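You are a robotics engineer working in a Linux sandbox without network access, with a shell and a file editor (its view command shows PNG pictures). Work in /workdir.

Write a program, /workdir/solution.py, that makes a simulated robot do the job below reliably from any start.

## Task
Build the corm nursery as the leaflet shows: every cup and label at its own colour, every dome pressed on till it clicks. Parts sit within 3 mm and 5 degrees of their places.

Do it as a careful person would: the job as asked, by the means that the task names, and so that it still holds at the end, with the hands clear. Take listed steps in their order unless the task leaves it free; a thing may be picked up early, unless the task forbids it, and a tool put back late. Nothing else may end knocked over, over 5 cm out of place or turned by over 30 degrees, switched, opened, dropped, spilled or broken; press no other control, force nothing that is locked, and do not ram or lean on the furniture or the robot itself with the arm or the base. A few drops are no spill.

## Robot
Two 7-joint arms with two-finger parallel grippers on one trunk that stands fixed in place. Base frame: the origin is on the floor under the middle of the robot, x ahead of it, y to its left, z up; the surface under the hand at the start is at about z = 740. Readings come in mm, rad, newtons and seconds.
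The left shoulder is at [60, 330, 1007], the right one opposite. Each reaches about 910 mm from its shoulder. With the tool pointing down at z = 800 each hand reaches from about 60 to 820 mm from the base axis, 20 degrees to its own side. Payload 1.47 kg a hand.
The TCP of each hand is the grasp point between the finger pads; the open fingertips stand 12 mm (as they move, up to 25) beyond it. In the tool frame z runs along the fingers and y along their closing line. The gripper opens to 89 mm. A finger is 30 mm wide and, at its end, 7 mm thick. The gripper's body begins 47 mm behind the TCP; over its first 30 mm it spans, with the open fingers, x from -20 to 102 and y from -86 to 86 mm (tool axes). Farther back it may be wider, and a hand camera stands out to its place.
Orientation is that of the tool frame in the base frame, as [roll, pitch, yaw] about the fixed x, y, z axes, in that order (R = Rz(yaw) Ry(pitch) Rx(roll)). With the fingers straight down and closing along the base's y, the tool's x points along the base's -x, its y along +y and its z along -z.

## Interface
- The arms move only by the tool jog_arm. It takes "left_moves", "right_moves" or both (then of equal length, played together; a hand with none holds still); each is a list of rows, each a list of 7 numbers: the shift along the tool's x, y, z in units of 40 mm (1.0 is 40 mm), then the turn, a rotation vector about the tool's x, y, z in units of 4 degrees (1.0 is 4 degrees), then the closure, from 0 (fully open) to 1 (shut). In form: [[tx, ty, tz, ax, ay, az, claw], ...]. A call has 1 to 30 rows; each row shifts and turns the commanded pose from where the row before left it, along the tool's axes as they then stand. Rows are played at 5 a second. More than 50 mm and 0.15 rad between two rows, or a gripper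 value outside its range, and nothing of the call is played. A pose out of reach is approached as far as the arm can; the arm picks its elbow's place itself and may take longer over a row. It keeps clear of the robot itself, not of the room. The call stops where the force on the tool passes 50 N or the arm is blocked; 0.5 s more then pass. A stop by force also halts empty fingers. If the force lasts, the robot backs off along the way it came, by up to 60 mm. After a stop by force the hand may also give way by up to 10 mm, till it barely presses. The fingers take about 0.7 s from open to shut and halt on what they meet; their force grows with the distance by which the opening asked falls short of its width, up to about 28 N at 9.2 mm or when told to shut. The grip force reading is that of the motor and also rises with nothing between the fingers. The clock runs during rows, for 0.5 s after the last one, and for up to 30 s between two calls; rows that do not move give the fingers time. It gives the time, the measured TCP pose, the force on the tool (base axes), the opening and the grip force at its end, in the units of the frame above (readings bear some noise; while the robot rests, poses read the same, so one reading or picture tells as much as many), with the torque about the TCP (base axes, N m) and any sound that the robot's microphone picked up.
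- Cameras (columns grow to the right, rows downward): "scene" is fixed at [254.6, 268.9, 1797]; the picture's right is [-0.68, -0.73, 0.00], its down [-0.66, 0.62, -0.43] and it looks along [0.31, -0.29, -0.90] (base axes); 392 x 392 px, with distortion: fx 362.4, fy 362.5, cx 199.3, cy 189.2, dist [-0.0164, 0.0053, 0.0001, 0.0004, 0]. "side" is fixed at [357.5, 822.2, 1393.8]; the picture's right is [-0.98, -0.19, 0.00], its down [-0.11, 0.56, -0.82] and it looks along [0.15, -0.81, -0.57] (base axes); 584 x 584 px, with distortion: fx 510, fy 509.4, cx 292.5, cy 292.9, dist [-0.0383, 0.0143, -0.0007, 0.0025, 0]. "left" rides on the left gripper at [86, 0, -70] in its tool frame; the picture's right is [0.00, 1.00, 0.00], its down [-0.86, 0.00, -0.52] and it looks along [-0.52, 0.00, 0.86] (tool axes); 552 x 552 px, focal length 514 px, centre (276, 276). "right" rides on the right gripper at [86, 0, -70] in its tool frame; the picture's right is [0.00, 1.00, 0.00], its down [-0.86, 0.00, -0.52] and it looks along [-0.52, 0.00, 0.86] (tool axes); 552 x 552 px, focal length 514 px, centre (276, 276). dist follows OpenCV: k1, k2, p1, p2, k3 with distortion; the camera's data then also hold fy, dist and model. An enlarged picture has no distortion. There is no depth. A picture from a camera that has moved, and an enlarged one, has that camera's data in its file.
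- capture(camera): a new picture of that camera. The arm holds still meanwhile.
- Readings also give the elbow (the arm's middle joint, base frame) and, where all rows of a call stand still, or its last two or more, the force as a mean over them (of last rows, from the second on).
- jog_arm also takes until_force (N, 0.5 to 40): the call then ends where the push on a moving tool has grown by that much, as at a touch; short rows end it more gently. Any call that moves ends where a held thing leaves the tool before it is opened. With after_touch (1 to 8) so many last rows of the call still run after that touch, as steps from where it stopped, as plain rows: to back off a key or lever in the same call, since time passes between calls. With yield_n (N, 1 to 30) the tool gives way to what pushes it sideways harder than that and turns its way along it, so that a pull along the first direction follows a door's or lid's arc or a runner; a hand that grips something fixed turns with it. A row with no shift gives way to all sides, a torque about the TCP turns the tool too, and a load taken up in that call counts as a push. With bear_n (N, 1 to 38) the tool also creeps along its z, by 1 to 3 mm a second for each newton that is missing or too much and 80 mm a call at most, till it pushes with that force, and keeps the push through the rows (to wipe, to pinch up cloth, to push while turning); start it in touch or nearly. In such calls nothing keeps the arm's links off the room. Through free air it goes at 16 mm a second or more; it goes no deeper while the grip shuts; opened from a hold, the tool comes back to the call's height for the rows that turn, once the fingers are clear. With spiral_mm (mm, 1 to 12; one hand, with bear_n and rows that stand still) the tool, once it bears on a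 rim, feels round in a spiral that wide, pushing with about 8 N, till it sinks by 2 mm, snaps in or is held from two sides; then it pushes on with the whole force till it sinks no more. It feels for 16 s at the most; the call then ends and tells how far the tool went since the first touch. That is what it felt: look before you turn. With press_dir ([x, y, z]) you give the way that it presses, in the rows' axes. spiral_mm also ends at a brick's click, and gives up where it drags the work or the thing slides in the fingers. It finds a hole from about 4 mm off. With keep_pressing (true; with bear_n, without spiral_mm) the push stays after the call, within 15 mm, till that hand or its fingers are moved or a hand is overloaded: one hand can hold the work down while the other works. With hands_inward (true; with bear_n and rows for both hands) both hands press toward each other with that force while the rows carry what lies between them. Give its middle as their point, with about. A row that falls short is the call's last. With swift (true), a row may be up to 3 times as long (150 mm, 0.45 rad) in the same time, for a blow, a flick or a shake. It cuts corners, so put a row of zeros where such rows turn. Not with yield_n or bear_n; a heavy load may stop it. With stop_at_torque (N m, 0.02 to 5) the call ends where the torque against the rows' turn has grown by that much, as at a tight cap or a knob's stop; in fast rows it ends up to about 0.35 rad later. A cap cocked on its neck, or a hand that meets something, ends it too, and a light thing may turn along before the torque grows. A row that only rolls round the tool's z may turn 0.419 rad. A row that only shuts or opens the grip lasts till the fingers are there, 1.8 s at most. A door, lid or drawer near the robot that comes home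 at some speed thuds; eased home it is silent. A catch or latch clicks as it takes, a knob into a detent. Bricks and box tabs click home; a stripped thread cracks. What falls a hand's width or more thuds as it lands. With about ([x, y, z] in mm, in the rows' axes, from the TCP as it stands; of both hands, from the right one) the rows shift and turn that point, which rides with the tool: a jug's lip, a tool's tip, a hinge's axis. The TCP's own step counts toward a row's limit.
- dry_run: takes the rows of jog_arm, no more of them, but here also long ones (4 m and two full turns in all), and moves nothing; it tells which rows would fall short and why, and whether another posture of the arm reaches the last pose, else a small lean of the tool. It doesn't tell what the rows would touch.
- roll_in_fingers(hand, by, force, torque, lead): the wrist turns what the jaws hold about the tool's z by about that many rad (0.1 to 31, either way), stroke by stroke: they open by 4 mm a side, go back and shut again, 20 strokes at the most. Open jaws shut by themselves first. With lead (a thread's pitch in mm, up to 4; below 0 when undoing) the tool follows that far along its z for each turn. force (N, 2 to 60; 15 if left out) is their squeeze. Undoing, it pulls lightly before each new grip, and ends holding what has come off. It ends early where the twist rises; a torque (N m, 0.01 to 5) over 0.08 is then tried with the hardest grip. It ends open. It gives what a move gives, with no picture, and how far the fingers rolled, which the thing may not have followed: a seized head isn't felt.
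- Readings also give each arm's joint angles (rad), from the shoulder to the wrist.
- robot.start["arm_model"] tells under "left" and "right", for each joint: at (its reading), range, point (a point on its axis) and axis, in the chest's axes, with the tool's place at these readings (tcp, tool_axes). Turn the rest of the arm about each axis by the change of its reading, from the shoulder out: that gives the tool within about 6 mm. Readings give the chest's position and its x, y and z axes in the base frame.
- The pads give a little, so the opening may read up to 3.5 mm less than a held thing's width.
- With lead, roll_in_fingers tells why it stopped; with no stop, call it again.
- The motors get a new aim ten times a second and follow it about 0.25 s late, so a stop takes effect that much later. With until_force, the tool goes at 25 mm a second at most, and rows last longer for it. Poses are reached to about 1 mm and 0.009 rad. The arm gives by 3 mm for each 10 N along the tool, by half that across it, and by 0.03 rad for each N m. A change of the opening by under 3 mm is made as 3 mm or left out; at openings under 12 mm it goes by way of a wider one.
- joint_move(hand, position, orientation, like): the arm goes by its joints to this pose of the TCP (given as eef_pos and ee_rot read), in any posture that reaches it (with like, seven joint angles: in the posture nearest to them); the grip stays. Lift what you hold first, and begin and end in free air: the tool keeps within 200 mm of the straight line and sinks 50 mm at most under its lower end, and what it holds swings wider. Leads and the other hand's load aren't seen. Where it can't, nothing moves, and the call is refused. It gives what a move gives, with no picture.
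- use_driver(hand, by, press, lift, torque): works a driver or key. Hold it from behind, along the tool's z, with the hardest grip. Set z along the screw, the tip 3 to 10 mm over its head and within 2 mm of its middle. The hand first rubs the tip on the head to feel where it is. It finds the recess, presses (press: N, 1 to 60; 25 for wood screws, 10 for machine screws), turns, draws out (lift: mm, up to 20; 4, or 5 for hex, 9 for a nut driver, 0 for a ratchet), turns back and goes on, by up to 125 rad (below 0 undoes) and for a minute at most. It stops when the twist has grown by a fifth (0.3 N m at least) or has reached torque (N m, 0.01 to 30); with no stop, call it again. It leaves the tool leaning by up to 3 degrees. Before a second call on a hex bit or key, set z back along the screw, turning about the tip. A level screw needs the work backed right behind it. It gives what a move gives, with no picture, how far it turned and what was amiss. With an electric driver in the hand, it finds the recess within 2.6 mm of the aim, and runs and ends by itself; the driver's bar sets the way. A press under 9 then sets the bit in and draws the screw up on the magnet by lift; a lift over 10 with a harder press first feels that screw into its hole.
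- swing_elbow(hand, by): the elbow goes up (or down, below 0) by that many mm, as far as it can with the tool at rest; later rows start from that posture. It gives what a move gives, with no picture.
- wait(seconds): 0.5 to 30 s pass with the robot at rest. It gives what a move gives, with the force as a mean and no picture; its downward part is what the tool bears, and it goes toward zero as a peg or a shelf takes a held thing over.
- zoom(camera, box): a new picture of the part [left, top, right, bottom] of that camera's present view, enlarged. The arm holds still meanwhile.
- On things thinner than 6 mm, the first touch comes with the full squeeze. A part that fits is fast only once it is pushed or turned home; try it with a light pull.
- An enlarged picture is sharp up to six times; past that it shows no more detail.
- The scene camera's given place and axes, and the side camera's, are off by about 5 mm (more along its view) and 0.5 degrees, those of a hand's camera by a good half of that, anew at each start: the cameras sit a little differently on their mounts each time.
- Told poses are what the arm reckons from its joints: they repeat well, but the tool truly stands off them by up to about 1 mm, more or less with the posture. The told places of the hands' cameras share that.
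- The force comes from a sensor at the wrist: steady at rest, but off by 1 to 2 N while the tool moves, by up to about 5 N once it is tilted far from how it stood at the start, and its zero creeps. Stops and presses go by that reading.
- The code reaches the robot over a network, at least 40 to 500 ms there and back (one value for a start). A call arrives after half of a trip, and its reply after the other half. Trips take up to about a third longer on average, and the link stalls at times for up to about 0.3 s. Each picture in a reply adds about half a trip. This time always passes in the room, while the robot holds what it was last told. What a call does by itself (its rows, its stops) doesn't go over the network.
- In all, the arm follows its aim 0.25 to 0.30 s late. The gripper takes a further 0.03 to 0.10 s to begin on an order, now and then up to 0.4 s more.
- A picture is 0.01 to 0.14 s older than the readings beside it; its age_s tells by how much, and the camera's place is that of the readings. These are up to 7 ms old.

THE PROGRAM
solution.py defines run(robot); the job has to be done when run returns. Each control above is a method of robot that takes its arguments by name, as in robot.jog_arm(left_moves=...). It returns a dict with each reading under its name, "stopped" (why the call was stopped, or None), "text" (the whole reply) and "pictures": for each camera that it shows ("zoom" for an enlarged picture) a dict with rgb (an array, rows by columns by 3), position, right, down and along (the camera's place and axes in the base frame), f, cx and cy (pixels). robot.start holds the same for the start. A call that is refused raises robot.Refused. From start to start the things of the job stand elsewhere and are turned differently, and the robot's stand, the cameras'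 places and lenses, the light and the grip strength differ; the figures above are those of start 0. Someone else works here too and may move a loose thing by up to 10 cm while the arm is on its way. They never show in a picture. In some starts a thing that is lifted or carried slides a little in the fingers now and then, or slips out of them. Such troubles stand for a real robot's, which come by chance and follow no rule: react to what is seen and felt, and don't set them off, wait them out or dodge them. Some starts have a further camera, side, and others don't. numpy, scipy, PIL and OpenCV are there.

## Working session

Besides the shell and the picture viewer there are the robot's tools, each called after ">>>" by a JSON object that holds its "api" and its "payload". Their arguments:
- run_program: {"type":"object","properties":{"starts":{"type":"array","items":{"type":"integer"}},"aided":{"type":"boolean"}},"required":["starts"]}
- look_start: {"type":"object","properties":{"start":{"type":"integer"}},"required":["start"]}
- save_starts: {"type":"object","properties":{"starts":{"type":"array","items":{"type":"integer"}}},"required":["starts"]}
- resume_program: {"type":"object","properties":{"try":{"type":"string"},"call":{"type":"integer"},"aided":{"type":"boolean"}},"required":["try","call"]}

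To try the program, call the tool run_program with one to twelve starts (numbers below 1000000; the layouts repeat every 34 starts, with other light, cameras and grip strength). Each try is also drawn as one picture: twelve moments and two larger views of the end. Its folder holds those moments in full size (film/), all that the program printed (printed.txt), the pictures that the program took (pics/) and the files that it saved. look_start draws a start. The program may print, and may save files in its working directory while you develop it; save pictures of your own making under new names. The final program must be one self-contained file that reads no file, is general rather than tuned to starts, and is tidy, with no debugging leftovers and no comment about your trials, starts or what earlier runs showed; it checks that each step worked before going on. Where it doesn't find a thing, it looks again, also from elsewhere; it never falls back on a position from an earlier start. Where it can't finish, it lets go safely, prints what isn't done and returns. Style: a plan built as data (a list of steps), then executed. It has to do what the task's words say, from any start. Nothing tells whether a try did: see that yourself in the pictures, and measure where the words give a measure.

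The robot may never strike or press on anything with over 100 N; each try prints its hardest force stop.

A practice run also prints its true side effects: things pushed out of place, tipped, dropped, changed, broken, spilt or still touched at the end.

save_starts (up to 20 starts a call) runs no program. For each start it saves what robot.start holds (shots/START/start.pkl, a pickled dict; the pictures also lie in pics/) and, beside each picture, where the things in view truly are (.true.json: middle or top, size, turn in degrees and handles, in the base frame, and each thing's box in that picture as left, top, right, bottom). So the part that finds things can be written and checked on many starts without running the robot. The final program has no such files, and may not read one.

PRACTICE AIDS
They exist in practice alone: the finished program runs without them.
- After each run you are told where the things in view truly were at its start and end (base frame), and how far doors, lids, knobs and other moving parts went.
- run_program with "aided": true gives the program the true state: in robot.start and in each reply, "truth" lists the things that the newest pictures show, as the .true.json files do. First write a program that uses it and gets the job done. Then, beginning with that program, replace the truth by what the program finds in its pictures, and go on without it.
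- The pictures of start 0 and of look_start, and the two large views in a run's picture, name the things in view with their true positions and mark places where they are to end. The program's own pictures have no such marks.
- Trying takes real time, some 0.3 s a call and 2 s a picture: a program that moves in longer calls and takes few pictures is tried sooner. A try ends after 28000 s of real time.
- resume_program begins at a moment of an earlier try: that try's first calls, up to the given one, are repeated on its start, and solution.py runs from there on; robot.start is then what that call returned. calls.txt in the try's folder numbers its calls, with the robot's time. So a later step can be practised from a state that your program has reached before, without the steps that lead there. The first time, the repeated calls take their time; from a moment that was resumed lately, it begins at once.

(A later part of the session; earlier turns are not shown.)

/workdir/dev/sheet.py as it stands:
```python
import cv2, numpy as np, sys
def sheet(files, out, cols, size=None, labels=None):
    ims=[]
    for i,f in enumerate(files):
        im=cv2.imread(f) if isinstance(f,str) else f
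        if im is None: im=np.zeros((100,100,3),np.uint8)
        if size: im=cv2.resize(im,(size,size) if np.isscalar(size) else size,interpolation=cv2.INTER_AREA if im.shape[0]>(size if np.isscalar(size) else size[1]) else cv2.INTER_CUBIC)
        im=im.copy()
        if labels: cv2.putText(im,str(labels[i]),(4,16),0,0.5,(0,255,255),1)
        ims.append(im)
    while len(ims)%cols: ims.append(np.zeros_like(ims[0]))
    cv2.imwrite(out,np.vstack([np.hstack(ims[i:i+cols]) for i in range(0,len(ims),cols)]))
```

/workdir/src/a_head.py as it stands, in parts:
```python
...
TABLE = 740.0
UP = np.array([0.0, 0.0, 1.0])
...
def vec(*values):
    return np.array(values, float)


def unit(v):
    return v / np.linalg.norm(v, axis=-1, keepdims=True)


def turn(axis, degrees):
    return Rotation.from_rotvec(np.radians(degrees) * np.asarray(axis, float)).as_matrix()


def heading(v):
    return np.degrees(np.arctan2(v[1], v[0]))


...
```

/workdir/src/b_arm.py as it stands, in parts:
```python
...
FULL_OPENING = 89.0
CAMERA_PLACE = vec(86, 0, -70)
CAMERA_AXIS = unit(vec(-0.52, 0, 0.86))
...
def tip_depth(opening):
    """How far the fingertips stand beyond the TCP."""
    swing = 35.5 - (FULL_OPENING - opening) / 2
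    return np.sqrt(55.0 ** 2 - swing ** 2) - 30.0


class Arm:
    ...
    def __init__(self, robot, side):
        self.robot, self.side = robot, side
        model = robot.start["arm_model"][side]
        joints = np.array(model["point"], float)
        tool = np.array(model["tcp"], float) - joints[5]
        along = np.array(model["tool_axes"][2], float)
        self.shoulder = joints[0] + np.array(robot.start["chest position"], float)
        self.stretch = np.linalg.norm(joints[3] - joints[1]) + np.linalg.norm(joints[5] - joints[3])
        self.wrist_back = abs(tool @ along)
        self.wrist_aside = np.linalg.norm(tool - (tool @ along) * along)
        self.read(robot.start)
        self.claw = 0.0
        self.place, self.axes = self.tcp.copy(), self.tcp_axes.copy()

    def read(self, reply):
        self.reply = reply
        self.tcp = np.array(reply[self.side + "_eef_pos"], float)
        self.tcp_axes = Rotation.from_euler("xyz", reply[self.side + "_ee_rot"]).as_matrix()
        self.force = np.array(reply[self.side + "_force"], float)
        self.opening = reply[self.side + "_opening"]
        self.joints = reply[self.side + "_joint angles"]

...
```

View /workdir/tmp/a.png

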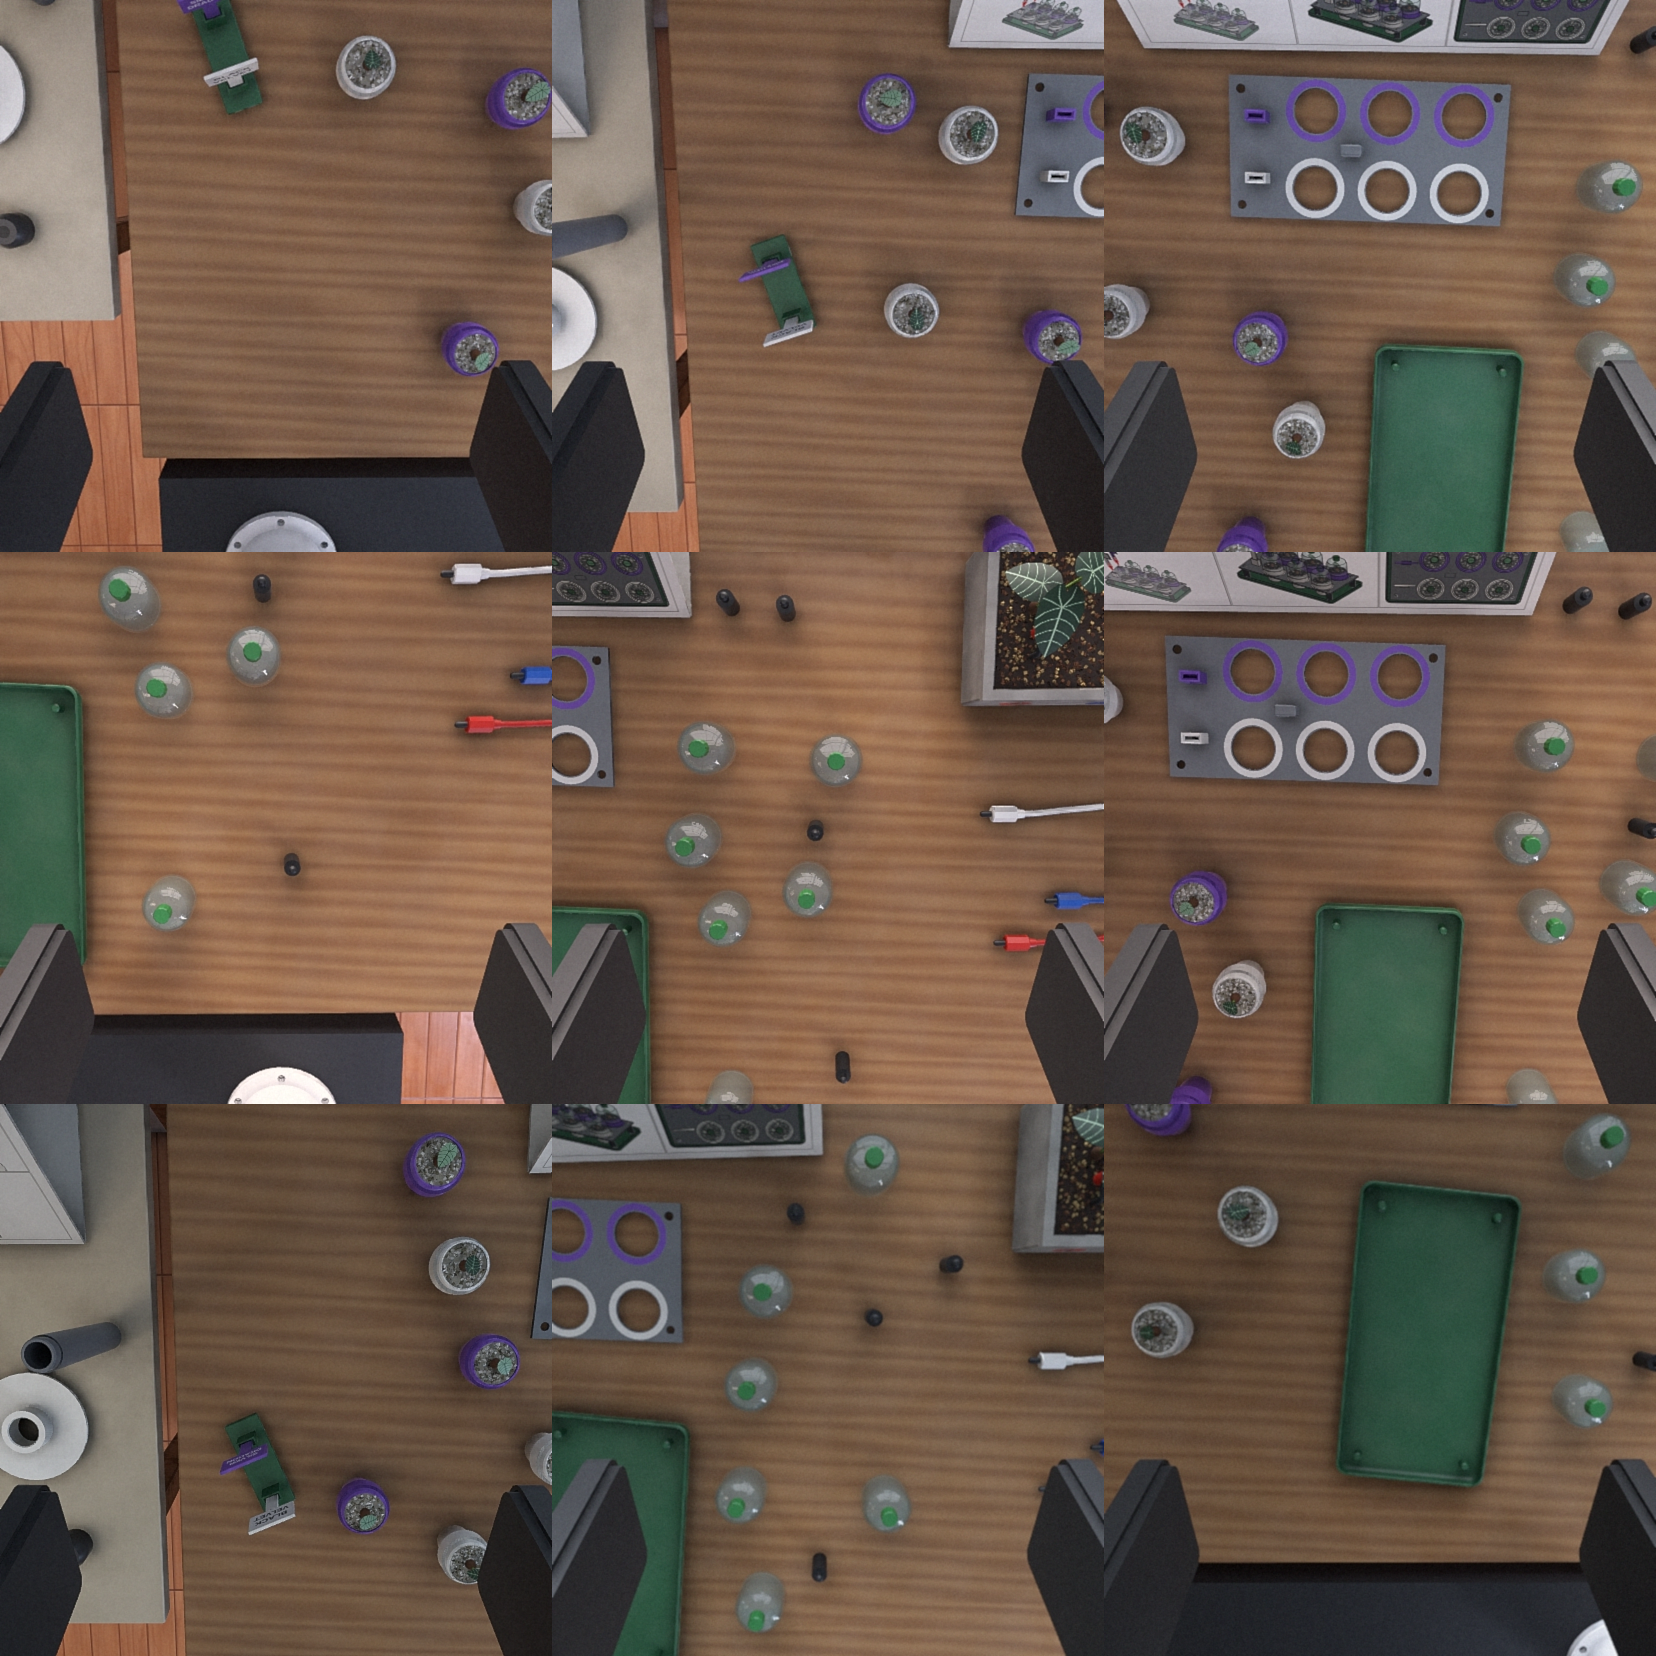

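```bash
cd /workdir; cat > src/c_shapes.py <<'E'

# ---------------------------------------------------------------- the parts' shapes
# A shape is a list of solids and marks. Its origin is the middle of the part's foot.


def circle(centre, radius, gap):
    count = max(12, int(2 * np.pi * radius / gap))
    a = np.arange(count) * 2 * np.pi / count
    return (centre + radius * np.c_[np.cos(a), np.sin(a), 0 * a]), np.c_[-np.sin(a), np.cos(a), 0 * a]


def line(start, end, gap):
    count = max(3, int(np.linalg.norm(end - start) / gap))
    share = (np.arange(count)[:, None] + 1.0) / (count + 1)
    return start + share * (end - start), np.tile(unit(end - start), (count, 1))


class Lathe:
    """A solid of revolution from (radius, height) corners; rims names those that show as circles."""

    def __init__(self, corners, rims, at=(0, 0, 0), opaque=True):
        self.corners, self.rims, self.at, self.opaque = np.array(corners, float), rims, vec(*at), opaque

    def edges(self, eye, gap):
        found = [circle(self.at + UP * self.corners[i, 1], self.corners[i, 0], gap) for i in self.rims]
        eye = eye - self.at
        for (r0, z0), (r1, z1) in zip(self.corners, self.corners[1:]):
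            if z1 - z0 < 2.0:
                continue
            cosine = (r0 + (r1 - r0) / (z1 - z0) * (eye[2] - z0)) / max(np.hypot(*eye[:2]), 1e-6)
            for sign in (-1, 1) if abs(cosine) < 0.9 else ():
                a = np.arctan2(eye[1], eye[0]) + sign * np.arccos(cosine)
                out = vec(np.cos(a), np.sin(a), 0)
                found.append(line(self.at + r0 * out + z0 * UP, self.at + r1 * out + z1 * UP, gap))
        return found

    def hides(self, points, eye):
        hidden = np.zeros(len(points), bool)
        if not self.opaque:
            return hidden
        start, way = points - self.at, unit(eye - points)
        radii, heights = self.corners.T
        middle = UP * heights.mean() - start
        nearest = (middle * way).sum(1)
        size = np.hypot(radii.max(), np.abs(heights - heights.mean()).max())
        near = np.flatnonzero(np.linalg.norm(middle - nearest[:, None] * way, axis=1) < size)
        steps = np.maximum(nearest[near, None] - size, 0.6) + np.linspace(0, 2 * size, 50)
        probe = start[near, None] + steps[..., None] * way[near, None]
        radius = np.interp(probe[..., 2], heights + 1e-6 * np.arange(len(heights)), radii, left=0, right=0)
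        hidden[near] = (np.hypot(probe[..., 0], probe[..., 1]) < radius - 0.15).any(1)
        return hidden


class Block:
    """A box between two corners."""

    def __init__(self, low, high, shows=True):
        self.low, self.high, self.shows = np.minimum(vec(*low), high), np.maximum(vec(*low), high), shows

    def edges(self, eye, gap):
        found = []
        for axis in range(3) if self.shows else ():
            for first, second in ((0, 0), (0, 1), (1, 0), (1, 1)):
                start = np.where(np.roll([0, first, second], axis), self.high, self.low)
                end = start.copy()
                end[axis] = self.high[axis]
                found.append(line(start, end, gap))
        return found

    def hides(self, points, eye):
        way = eye - points + 1e-9
        a, b = (self.low + 0.05 - points) / way, (self.high - 0.05 - points) / way
        enter, leave = np.minimum(a, b).max(1), np.maximum(a, b).min(1)
        return (enter < leave) & (leave > 0) & (enter < 1)


class Marks:
    """Circles (x, y, z, radius) and rectangles (x, y, z, half length, half width, corner) on level faces."""

    def __init__(self, circles=(), rectangles=()):
        self.circles, self.rectangles = circles, rectangles

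    def edges(self, eye, gap):
        found = [circle(vec(x, y, z), radius, gap) for x, y, z, radius in self.circles]
        for x, y, z, a, b, corner in self.rectangles:
            for s in (-1, 1):
                found.append(line(vec(x - a + corner, y + s * b, z), vec(x + a - corner, y + s * b, z), gap))
                found.append(line(vec(x + s * a, y - b + corner, z), vec(x + s * a, y + b - corner, z), gap))
        return found

    def hides(self, points, eye):
        return np.zeros(len(points), bool)


PEGS = [(x, y) for x in (-121.0, 121.0) for y in (-54.0, 54.0)]
RINGS = {"white": [(x, -36.0) for x in (-50.0, 20.0, 90.0)], "purple": [(x, 36.0) for x in (-50.0, 20.0, 90.0)]}
SOCKETS = {"white": (-103.0, -27.5), "purple": (-103.0, 27.5)}
HANDLE = -15.0
BASE_FLOOR, LEG_SHOULDER, DECK_PLATE, CUP_FLANGE, CUP_STEP = 6.0, 31.0, 4.0, 27.0, 41.0

SHAPES = {
    "base": [Marks(rectangles=[(0, 0, 13, 142, 75, 12)]),
             *[Lathe([(4, 6), (4, 18.3), (2.3, 20)], (0, 1, 2), (x, y, 0)) for x, y in PEGS]],
    "leg": [Lathe([(8, 0), (8, 31), (3.8, 31), (3.8, 37.5), (1.9, 40)], (0, 1, 2, 3, 4))],
    "deck": [Marks([(x, y, 4, r) for row in RINGS.values() for x, y in row for r in (22.2, 28.5)]
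                   + [(x, y, 4, 4.4) for x, y in PEGS],
                   [(0, 0, 4, 132, 66, 0)] + [(x, y, 24, a, b, 0) for x, y in SOCKETS.values()
                                              for a, b in ((9.5, 5), (7.8, 3.3))]),
             Block((HANDLE - 10, -5, 4), (HANDLE + 10, 5, 28), shows=False),
             *[Block((x - 9.5, y - 5, 4), (x + 9.5, y + 5, 24), shows=False) for x, y in SOCKETS.values()]],
    "cup": [Lathe([(17, 0), (20.3, 27), (25, 27), (25, 41), (22, 41), (22, 47.5), (20.7, 49), (19.5, 49)],
                  (0, 2, 3, 5, 7))],
    "dome": [Lathe([(8, 42), (8, 54), (7, 55)], (0, 1)),
             Lathe([(25, 0), (25, 27), (23.5, 33), (19.5, 38), (14, 41)], (0,), opaque=False)],
    "label": [Block((-6, -1.5, 0), (6, 1.5, 50)), Block((-22, -1.5, 50), (22, 1.5, 78))],
    "stand": [Marks(rectangles=[(0, 0, 7.5, 18, 50, 3)])],
}

# Room that each part takes: (x, y, half length, half width, rounding, height).
ROOM = {
    "base": [(0, 0, 142, 75, 0, 6), *[(0, y, 140, 0, 2, 14) for y in (-73, 73)],
             *[(x, 0, 0, 73, 2, 14) for x in (-140, 140)], *[(x, y, 0, 0, 4, 20) for x, y in PEGS]],
    "leg": [(0, 0, 0, 0, 8, 40)],
    "deck": [(0, 0, 132, 66, 0, 4), (HANDLE, 0, 10, 5, 0, 28), *[(x, y, 9.5, 5, 0, 24) for x, y in SOCKETS.values()]],
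    "cup": [(0, 0, 0, 0, 25, 49), (0, 0, 0, 0, 18, 72)],
    "dome": [(0, 0, 0, 0, 25, 42), (0, 0, 0, 0, 8, 55)],
    "label": [(0, 0, 22, 2, 0, 78)],
    "stand": [(0, 0, 18, 50, 0, 8), *[(0, y, 9.5, 5, 0, 30) for y in (-30, 30)]],
}


@dataclass(eq=False)
class Thing:
    kind: str
    place: np.ndarray
    axes: np.ndarray = field(default_factory=lambda: np.eye(3))
    colour: str = None
    match: float = 0.0

    @property
    def shape(self):
        return SHAPES[self.kind]

    @property
    def yaw(self):
        return heading(self.axes[:, 0])

    @property
    def lean(self):
        return np.degrees(np.arccos(np.clip(self.axes[2, 2], -1, 1)))

    def point(self, local):
        return self.place + np.asarray(local, float) @ self.axes.T

    def local(self, points):
        return (points - self.place) @ self.axes


@dataclass(eq=False)
class Fingers(Thing):
    opening: float = FULL_OPENING

    @property
    def shape(self):
        inner, tip = self.opening / 2 + 0.3, tip_depth(self.opening)
        return [Block((-16.5, s * inner, tip - 55), (16.5, s * (inner + 20), tip + 2.5), shows=False) for s in (-1, 1)]

E
cat > src/d_vision.py <<'E'

# ---------------------------------------------------------------- pictures and model fitting


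def sample(image, pixels, border=cv2.BORDER_REPLICATE):
    """Reads an image at a table of (column, row) places."""
    grid = (pixels - 0.5).astype(np.float32)
    return cv2.remap(image, grid[..., 0], grid[..., 1], cv2.INTER_LINEAR, borderMode=border)


class View:
    """A hand camera's picture, with the camera's place set right by its mount's measured error."""

    def __init__(self, picture, mount_error, fingers):
        self.picture, self.fingers = picture, fingers
        self.f, self.centre = picture["f"], vec(picture["cx"], picture["cy"])
        self.size = vec(*picture["rgb"].shape[1::-1])
        self.set_mount(mount_error)
        self.light = np.log(picture["rgb"].astype(np.float32) + 16.0)
        self.slopes = {}

    def set_mount(self, error):
        told = np.array([self.picture[k] for k in ("right", "down", "along")], float).T
        self.eye = np.array(self.picture["position"], float) + told @ error[:3]
        self.axes = told @ Rotation.from_rotvec(np.radians(error[3:])).as_matrix()

    def project(self, points):
        seen = (points - self.eye) @ self.axes
        return self.centre + self.f * seen[..., :2] / np.maximum(seen[..., 2:], 1.0)

    def on_level(self, pixels, height):
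        flat = (np.asarray(pixels, float) - self.centre) / self.f
        rays = np.concatenate([flat, np.ones_like(flat[..., :1])], -1) @ self.axes.T
        return self.eye + rays * (height - self.eye[2]) / np.minimum(rays[..., 2:], -1e-3)

    def pixels_per_mm(self, point):
        return self.f / max((point - self.eye) @ self.axes[:, 2], 30.0)

    def shows(self, points, others=(), border=3.0):
        """Which of the points are in the picture and hidden by neither the fingers nor the others."""
        pixels = self.project(points)
        seen = ((pixels > border) & (pixels < self.size - border)).all(1)
        for thing in (self.fingers, *others):
            local, eye = thing.local(points), thing.local(self.eye)
            for solid in thing.shape:
                seen[seen] = ~solid.hides(local[seen], eye)
        return seen

    def edge_strength(self, pixels, normals, blur):
        """How strong an edge runs across the normals, in units of the picture's usual slope."""
        if blur not in self.slopes:
            soft = cv2.GaussianBlur(self.light, (0, 0), blur)
            du, dv = cv2.Scharr(soft, cv2.CV_32F, 1, 0) / 32, cv2.Scharr(soft, cv2.CV_32F, 0, 1) / 32
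            tensor = np.dstack([(du * du).sum(2), (du * dv).sum(2), (dv * dv).sum(2)])
            self.slopes[blur] = tensor / max(np.median(tensor[..., 0] + tensor[..., 2]), 2e-5 / blur ** 2)
        uu, uv, vv = np.moveaxis(sample(self.slopes[blur], pixels, cv2.BORDER_CONSTANT), -1, 0)
        u, v = normals[..., 0], normals[..., 1]
        across = u * u * uu + 2 * u * v * uv + v * v * vv
        return np.sqrt(np.maximum(across - 3 * (uu + vv - across), 0))

    def outline(self, thing, others=(), gap=4.0):
        """Points on the thing's visible edges, in its own frame, and the edges' normals in the picture."""
        eye = thing.local(self.eye)
        edges = [e for solid in thing.shape for e in solid.edges(eye, gap / self.pixels_per_mm(thing.place))]
        local, tangents = (np.vstack(part) for part in zip(*edges))
        seen = self.shows(thing.point(local), (thing, *others))
        local, tangents = local[seen], tangents[seen]
        along = self.project(thing.point(local + 0.1 * tangents)) - self.project(thing.point(local))
        return local, unit(along + 1e-9)[:, ::-1] * (1, -1)


def shifted(thing, change, frame, pivot):
    """The thing moved by three shifts and three turns (about pivot), given in frame."""
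    swing = Rotation.from_rotvec(frame @ np.radians(change[3:])).as_matrix()
    return replace(thing, place=pivot + swing @ (thing.place - pivot) + frame @ change[:3], axes=swing @ thing.axes)


def sweep(view, thing, spans, others=(), frame=np.eye(3), pivot=None):
    """Tries the thing on a grid of poses, as wide as the six spans, and gives the best of them."""
    pivot = thing.place if pivot is None else pivot
    local, normals = view.outline(thing, others, gap=6.0)
    if len(local) < 8:
        return thing
    keep = np.linspace(0, len(local) - 1, min(len(local), 260)).astype(int)
    arms, normals = thing.point(local[keep]) - pivot, normals[keep]
    scale = view.pixels_per_mm(pivot)
    travel = np.array(spans, float) * scale * np.r_[np.ones(3), np.full(3, np.radians(np.linalg.norm(arms, axis=1).mean()))]
    step = 1.5
    while np.prod(2 * np.ceil(travel / step) + 1) > 9000:
        step *= 1.15
    axes = [np.linspace(-span, span, int(2 * np.ceil(t / step) + 1)) for span, t in zip(spans, travel)]
    changes = np.stack(np.meshgrid(*axes, indexing="ij"), -1).reshape(-1, 6)
    swings = Rotation.from_rotvec(np.radians(changes[:, 3:]) @ frame.T).as_matrix()
    points = pivot + arms @ swings.transpose(0, 2, 1) + (changes[:, :3] @ frame.T)[:, None]
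    strength = view.edge_strength(view.project(points), normals, max(1.0, round(step * 0.6 * 2) / 2))
    score = (strength / (strength + 4.0)).mean(1)
    return shifted(thing, changes[np.argmax(score)], frame, pivot)


def settle(view, thing, play, others=(), frame=np.eye(3), pivot=None):
    """Draws the thing's edges onto those in the picture, within the play of its six freedoms.

    The result's match is the share of its visible edges that the picture bears out.
    """
    pivot = thing.place if pivot is None else pivot
    play = np.maximum(np.array(play, float), 1e-4)
    change, now = np.zeros(6), thing
    for reach in (6.0, 4.0, 3.0, 2.0, 2.0):
        local, normals = view.outline(now, others)
        if len(local) < 8:
            return replace(thing, match=0.0)
        offsets = np.arange(-reach - 0.25, reach + 0.3, 0.25)
        pixels = view.project(now.point(local))
        strength = view.edge_strength(pixels[:, None] + offsets[:, None] * normals[:, None], normals[:, None], 1.2)
        peaks = (strength[:, 1:-1] >= strength[:, :-2]) & (strength[:, 1:-1] > strength[:, 2:])
        merit = (strength / (strength + 4.0))[:, 1:-1] * peaks * np.exp(-(offsets[1:-1] / reach) ** 2)
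        best = merit.argmax(1)
        found = np.take_along_axis(strength[:, 1:-1] * peaks, best[:, None], 1)[:, 0]
        aims = pixels + offsets[1:-1][best, None] * normals
        for _ in range(4):
            points = now.point(local)
            pixels = view.project(points)
            miss = ((aims - pixels) * normals).sum(1)
            slope = np.stack([((view.project(points + 0.01 * a) - pixels) * normals).sum(1) / 0.01 for a in frame.T], 1)
            arms = (points - pivot) @ frame - change[:3]
            jacobian = np.c_[slope, np.radians(np.cross(arms, slope))]
            weight = found ** 2 / (found ** 2 + 9.0) / (1 + (3 * miss / reach) ** 2) ** 2
            normal = jacobian.T @ (jacobian * weight[:, None]) + np.diag(4.0 / play ** 2)
            change = change + np.linalg.solve(normal, jacobian.T @ (weight * miss) - 4.0 * change / play ** 2)
            now = shifted(thing, change, frame, pivot)
    return replace(now, match=float(np.mean((found > 2.0) & (np.abs(miss) < 1.5))))


def locate(view, thing, reach, swing=0.0, others=()):
    """Finds a thing that stands level within reach and swing of where it is thought to be."""
    rough = sweep(view, thing, (reach, reach, 0, 0, 0, swing), others)
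    return settle(view, rough, (3, 3, 0, 0, 0, min(swing, 3)), others)

E
cat > src/e_find.py <<'E'

# ---------------------------------------------------------------- finding things on the table

MAP_CORNER, MAP_CELL, MAP_SHAPE = vec(170, -660), 2.0, (400, 660)
WOOD_TINT = vec(-0.26, -0.27)
COLOURS = ("wood", "green", "purple", "grey")


def wood_tint(views):
    """The table's colour in these pictures, as (green less red, blue less green)."""
    tints = np.vstack([np.diff(view.light[:360:4, ::4].reshape(-1, 3)) for view in views])
    tint = np.median(tints[tints.sum(1) < np.percentile(tints.sum(1), 60)], axis=0)
    return np.median(tints[np.linalg.norm(tints - tint, axis=1) < 0.12], axis=0)


def colours(view, tint):
    """For each pixel, how much it is each of COLOURS, from 0 to 1."""
    a, b = np.moveaxis(np.diff(cv2.GaussianBlur(view.light, (0, 0), 0.8)) - tint + WOOD_TINT, -1, 0)
    green = np.clip((a - 0.10) / 0.10, 0, 1) * np.clip((0.02 - b) / 0.06, 0, 1)
    purple = np.clip((b - 0.17) / 0.12, 0, 1) * np.clip((-0.02 - a) / 0.08, 0, 1)
    wood = np.clip((-0.22 - a - b) / 0.12, 0, 1) * np.clip(-a / 0.08, 0, 1)
    return np.dstack([wood, green, purple, np.clip(1 - wood - green - purple, 0, 1)]).astype(np.float32)


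def map_points(height):
    rows, columns = np.indices(MAP_SHAPE)
    return np.dstack([MAP_CORNER[0] + MAP_CELL * rows, MAP_CORNER[1] + MAP_CELL * columns, np.full(MAP_SHAPE, height)])


def flatten(view, image, height):
    """The image laid onto the table's map at this height, and which cells it shows."""
    points = map_points(height)
    seen = view.shows(points.reshape(-1, 3)).reshape(MAP_SHAPE)
    return sample(image, view.project(points)), seen


def stencil(reach, yaw=0.0):
    """The x and y of the map's cells round a thing turned by yaw, in the thing's frame."""
    steps = np.arange(-int(reach / MAP_CELL), int(reach / MAP_CELL) + 1) * MAP_CELL
    x, y = np.meshgrid(steps, steps, indexing="ij")
    c, s = np.cos(np.radians(yaw)), np.sin(np.radians(yaw))
    return c * x + s * y, c * y - s * x


def mean_under(image, mask):
    return cv2.filter2D(image, -1, (mask / mask.sum()).astype(np.float32), borderType=cv2.BORDER_CONSTANT)


def ring_mean(image, inner, outer):
    radius = np.hypot(*stencil(outer))
    return mean_under(image, (radius >= inner) & (radius <= outer))


def summits(score, least, apart):
    """The x and y of the score's peaks, best first."""
    size = 2 * int(apart / MAP_CELL) + 1
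    score = cv2.GaussianBlur(score, (0, 0), 0.7)
    cells = np.argwhere((score >= cv2.dilate(score, np.ones((size, size)))) & (score > least))
    return [MAP_CORNER + MAP_CELL * cell for cell in sorted(cells, key=lambda c: -score[tuple(c)])[:14]]


def best_pose(kind, score_at, yaws):
    """The thing at the place and yaw where score_at(yaw) peaks."""
    best = None
    for yaw in yaws:
        score = score_at(yaw)
        cell = np.unravel_index(np.argmax(score), MAP_SHAPE)
        if best is None or score[cell] > best.match:
            place = vec(*(MAP_CORNER + MAP_CELL * vec(*cell)), TABLE)
            best = Thing(kind, place, turn(UP, yaw), match=float(score[cell]))
    return best


def find_green_plate(kind, green, half_x, half_y, step):
    def score_at(yaw):
        x, y = stencil(np.hypot(half_x, half_y) + 16, yaw)
        outside = np.maximum(np.abs(x) - half_x, np.abs(y) - half_y)
        return mean_under(green, outside < 0) - 2 * mean_under(green, (outside > 4) & (outside < 14))
    return best_pose(kind, score_at, np.arange(0, 180, step))


def find_deck(wood, purple, grey):
    def score_at(yaw):
        x, y = stencil(150, yaw)
        near = {colour: np.min([np.hypot(x - a, y - b) for a, b in row], 0) for colour, row in RINGS.items()}
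        plate = (np.abs(x) < 130) & (np.abs(y) < 64) & (near["white"] > 23) & (near["purple"] > 30)
        return (mean_under(purple, np.abs(near["purple"] - 25) < 3) + mean_under(grey, plate)
                - mean_under(grey, near["white"] < 16)) / 2
    return best_pose("deck", score_at, np.arange(0, 360, 4))


def share(view, image, points):
    """The image's mean over those of the points that are in view."""
    seen = view.shows(points)
    return sample(image, view.project(points[seen])[None])[0].mean(0) if seen.any() else 0 * image[0, 0]


def round_candidates(view, shades):
    """Places in one picture where a cup, a dome or a leg may stand."""
    flat, seen = flatten(view, shades, TABLE + 46)
    wood, _, purple, grey = np.moveaxis(flat * seen[..., None], -1, 0).copy()
    filled = ring_mean(seen - wood, 6, 17)
    for colour, rim in (("purple", purple), ("white", grey)):
        score = ring_mean(rim, 20, 24) + filled - 1 - 0.5 * ring_mean(rim, 29, 33)
        yield from (Thing("cup", vec(*at, TABLE), colour=colour) for at in summits(score, 0.5, 20))
    flat, seen = flatten(view, shades[..., 1].copy(), TABLE + 51)
    score = ring_mean(flat * seen, 0, 7) - 2 * ring_mean(flat * seen, 14, 20)
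    yield from (Thing("dome", vec(*at, TABLE)) for at in summits(score, 0.4, 15))
    flat, seen = flatten(view, np.dstack([view.light.mean(2), shades[..., 0]]), TABLE + 17)
    light, wood = np.moveaxis(flat, -1, 0).copy()
    score = (ring_mean(light, 16, 22) - ring_mean(light, 0, 6)) * ring_mean(1 - wood, 0, 6) * seen
    score *= ring_mean(wood + ~seen, 16, 26).astype(np.float32) > 0.35
    yield from (Thing("leg", vec(*at, TABLE)) for at in summits(score, 0.12, 12))

E
cat > dev/offline.py <<'E'
import sys,glob,json,re,pickle,time
sys.path.insert(0,'/workdir/dev')
src=''.join(open(f).read() for f in sorted(glob.glob('/workdir/src/[a-z]_*.py')))
exec(compile(src,'sol','exec'))
from sheet import sheet
np.set_printoptions(precision=2,suppress=True,linewidth=200)
def load(png):
    p={k:(np.array(v) if isinstance(v,list) else v) for k,v in json.load(open(png[:-4]+'.json')).items()}
    p['rgb']=cv2.imread(png)[...,::-1].copy(); return p
def mkview(p,err=np.zeros(6),opening=89.):
    M=np.array([p['right'],p['down'],p['along']]).T
    a=CAMERA_AXIS; C=np.array([[0,1,0],[-a[2],0,a[0]],a]).T
    R=M@C.T
    return View(p,err,Fingers('fingers',p['position']-R@CAMERA_PLACE,R,opening=opening))
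def draw(im,view,thing,others=(),col=(0,255,255),s=1,text=None):
    l,n=view.outline(thing,others)
    for u,v in view.project(thing.point(l))*s:
        im[int(v),int(u)]=col
        if s>1: im[int(v)-1:int(v)+1,int(u)-1:int(u)+1]=col
    if text is not None:
        u,v=view.project(thing.place)*s; cv2.putText(im,text,(int(u)+10,int(v)-10),0,0.4,col,1)
E
cat > dev/t1.py <<'E'
exec(open('/workdir/dev/offline.py').read())
out=[]
for run in ('runs/010_start34','runs/010_start36'):
    V={h:[mkview(load(f)) for f in sorted(glob.glob(f'{run}/pics/*_{h}.png'))[1:]] for h in('left','right')}
    tot=np.zeros(MAP_SHAPE+(4,),np.float32); cnt=np.zeros(MAP_SHAPE,np.float32)
    t0=time.time()
    for h in V:
        tint=wood_tint(V[h]); print(tint)
        for v in V[h]:
            sh=colours(v,tint); f,s=flatten(v,sh,TABLE+7); tot+=f*s[...,None]; cnt+=s
            im=v.picture['rgb'][...,::-1].copy()
            for c in round_candidates(v,sh):
                c2=locate(v,c,5); draw(im,v,c2,text=f'{c.kind[0]}{(c.colour or " ")[0]} {c2.match:.2f}')
            out.append(im)
    print(time.time()-t0)
    m=tot/np.maximum(cnt,1)[...,None]; w,g,p,gr=np.moveaxis(m,-1,0).copy()
    for t in (find_green_plate('base',g,142,75,3),find_green_plate('stand',g,18,50,5),find_deck(w,p,gr)): print(t.kind,t.place,t.yaw,t.match,time.time()-t0)
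    cv2.imwrite(f'tmp/map{run[-2:]}.png',(m@np.array([[40,80,130],[0,200,0],[255,0,160],[200,200,200]]))[::-1,::-1])
sheet([out[i] for i in (1,2,5,9,10,13)],'tmp/a.png',3)
sheet(['tmp/map34.png','tmp/map36.png'],'tmp/b.png',2)
E
python3 dev/t1.py
```

```text
[-0.24 -0.21]
[-0.28 -0.24]
4.412750482559204
base [388. -64. 740.] 177.0 0.9642519950866699 7.878063917160034
stand [598. 376. 740.] 109.99999999999999 0.7034162282943726 7.878284692764282
deck [724.  12. 740.] -91.99999999999999 0.854347288608551 7.878344774246216
[-0.2  -0.21]
[-0.21 -0.21]
4.12041163444519
base [ 426. -106.  740.] 174.0 0.9100601673126221 7.577890396118164
stand [522. 344. 740.] 115.0 0.7312923073768616 7.578130483627319
deck [716. -56. 740.] -91.99999999999999 0.834204375743866 7.578185081481934[ WARN:0@8.259] global loadsave.cpp:1063 imwrite_ Unsupported depth image for selected encoder is fallbacked to CV_8U.
```

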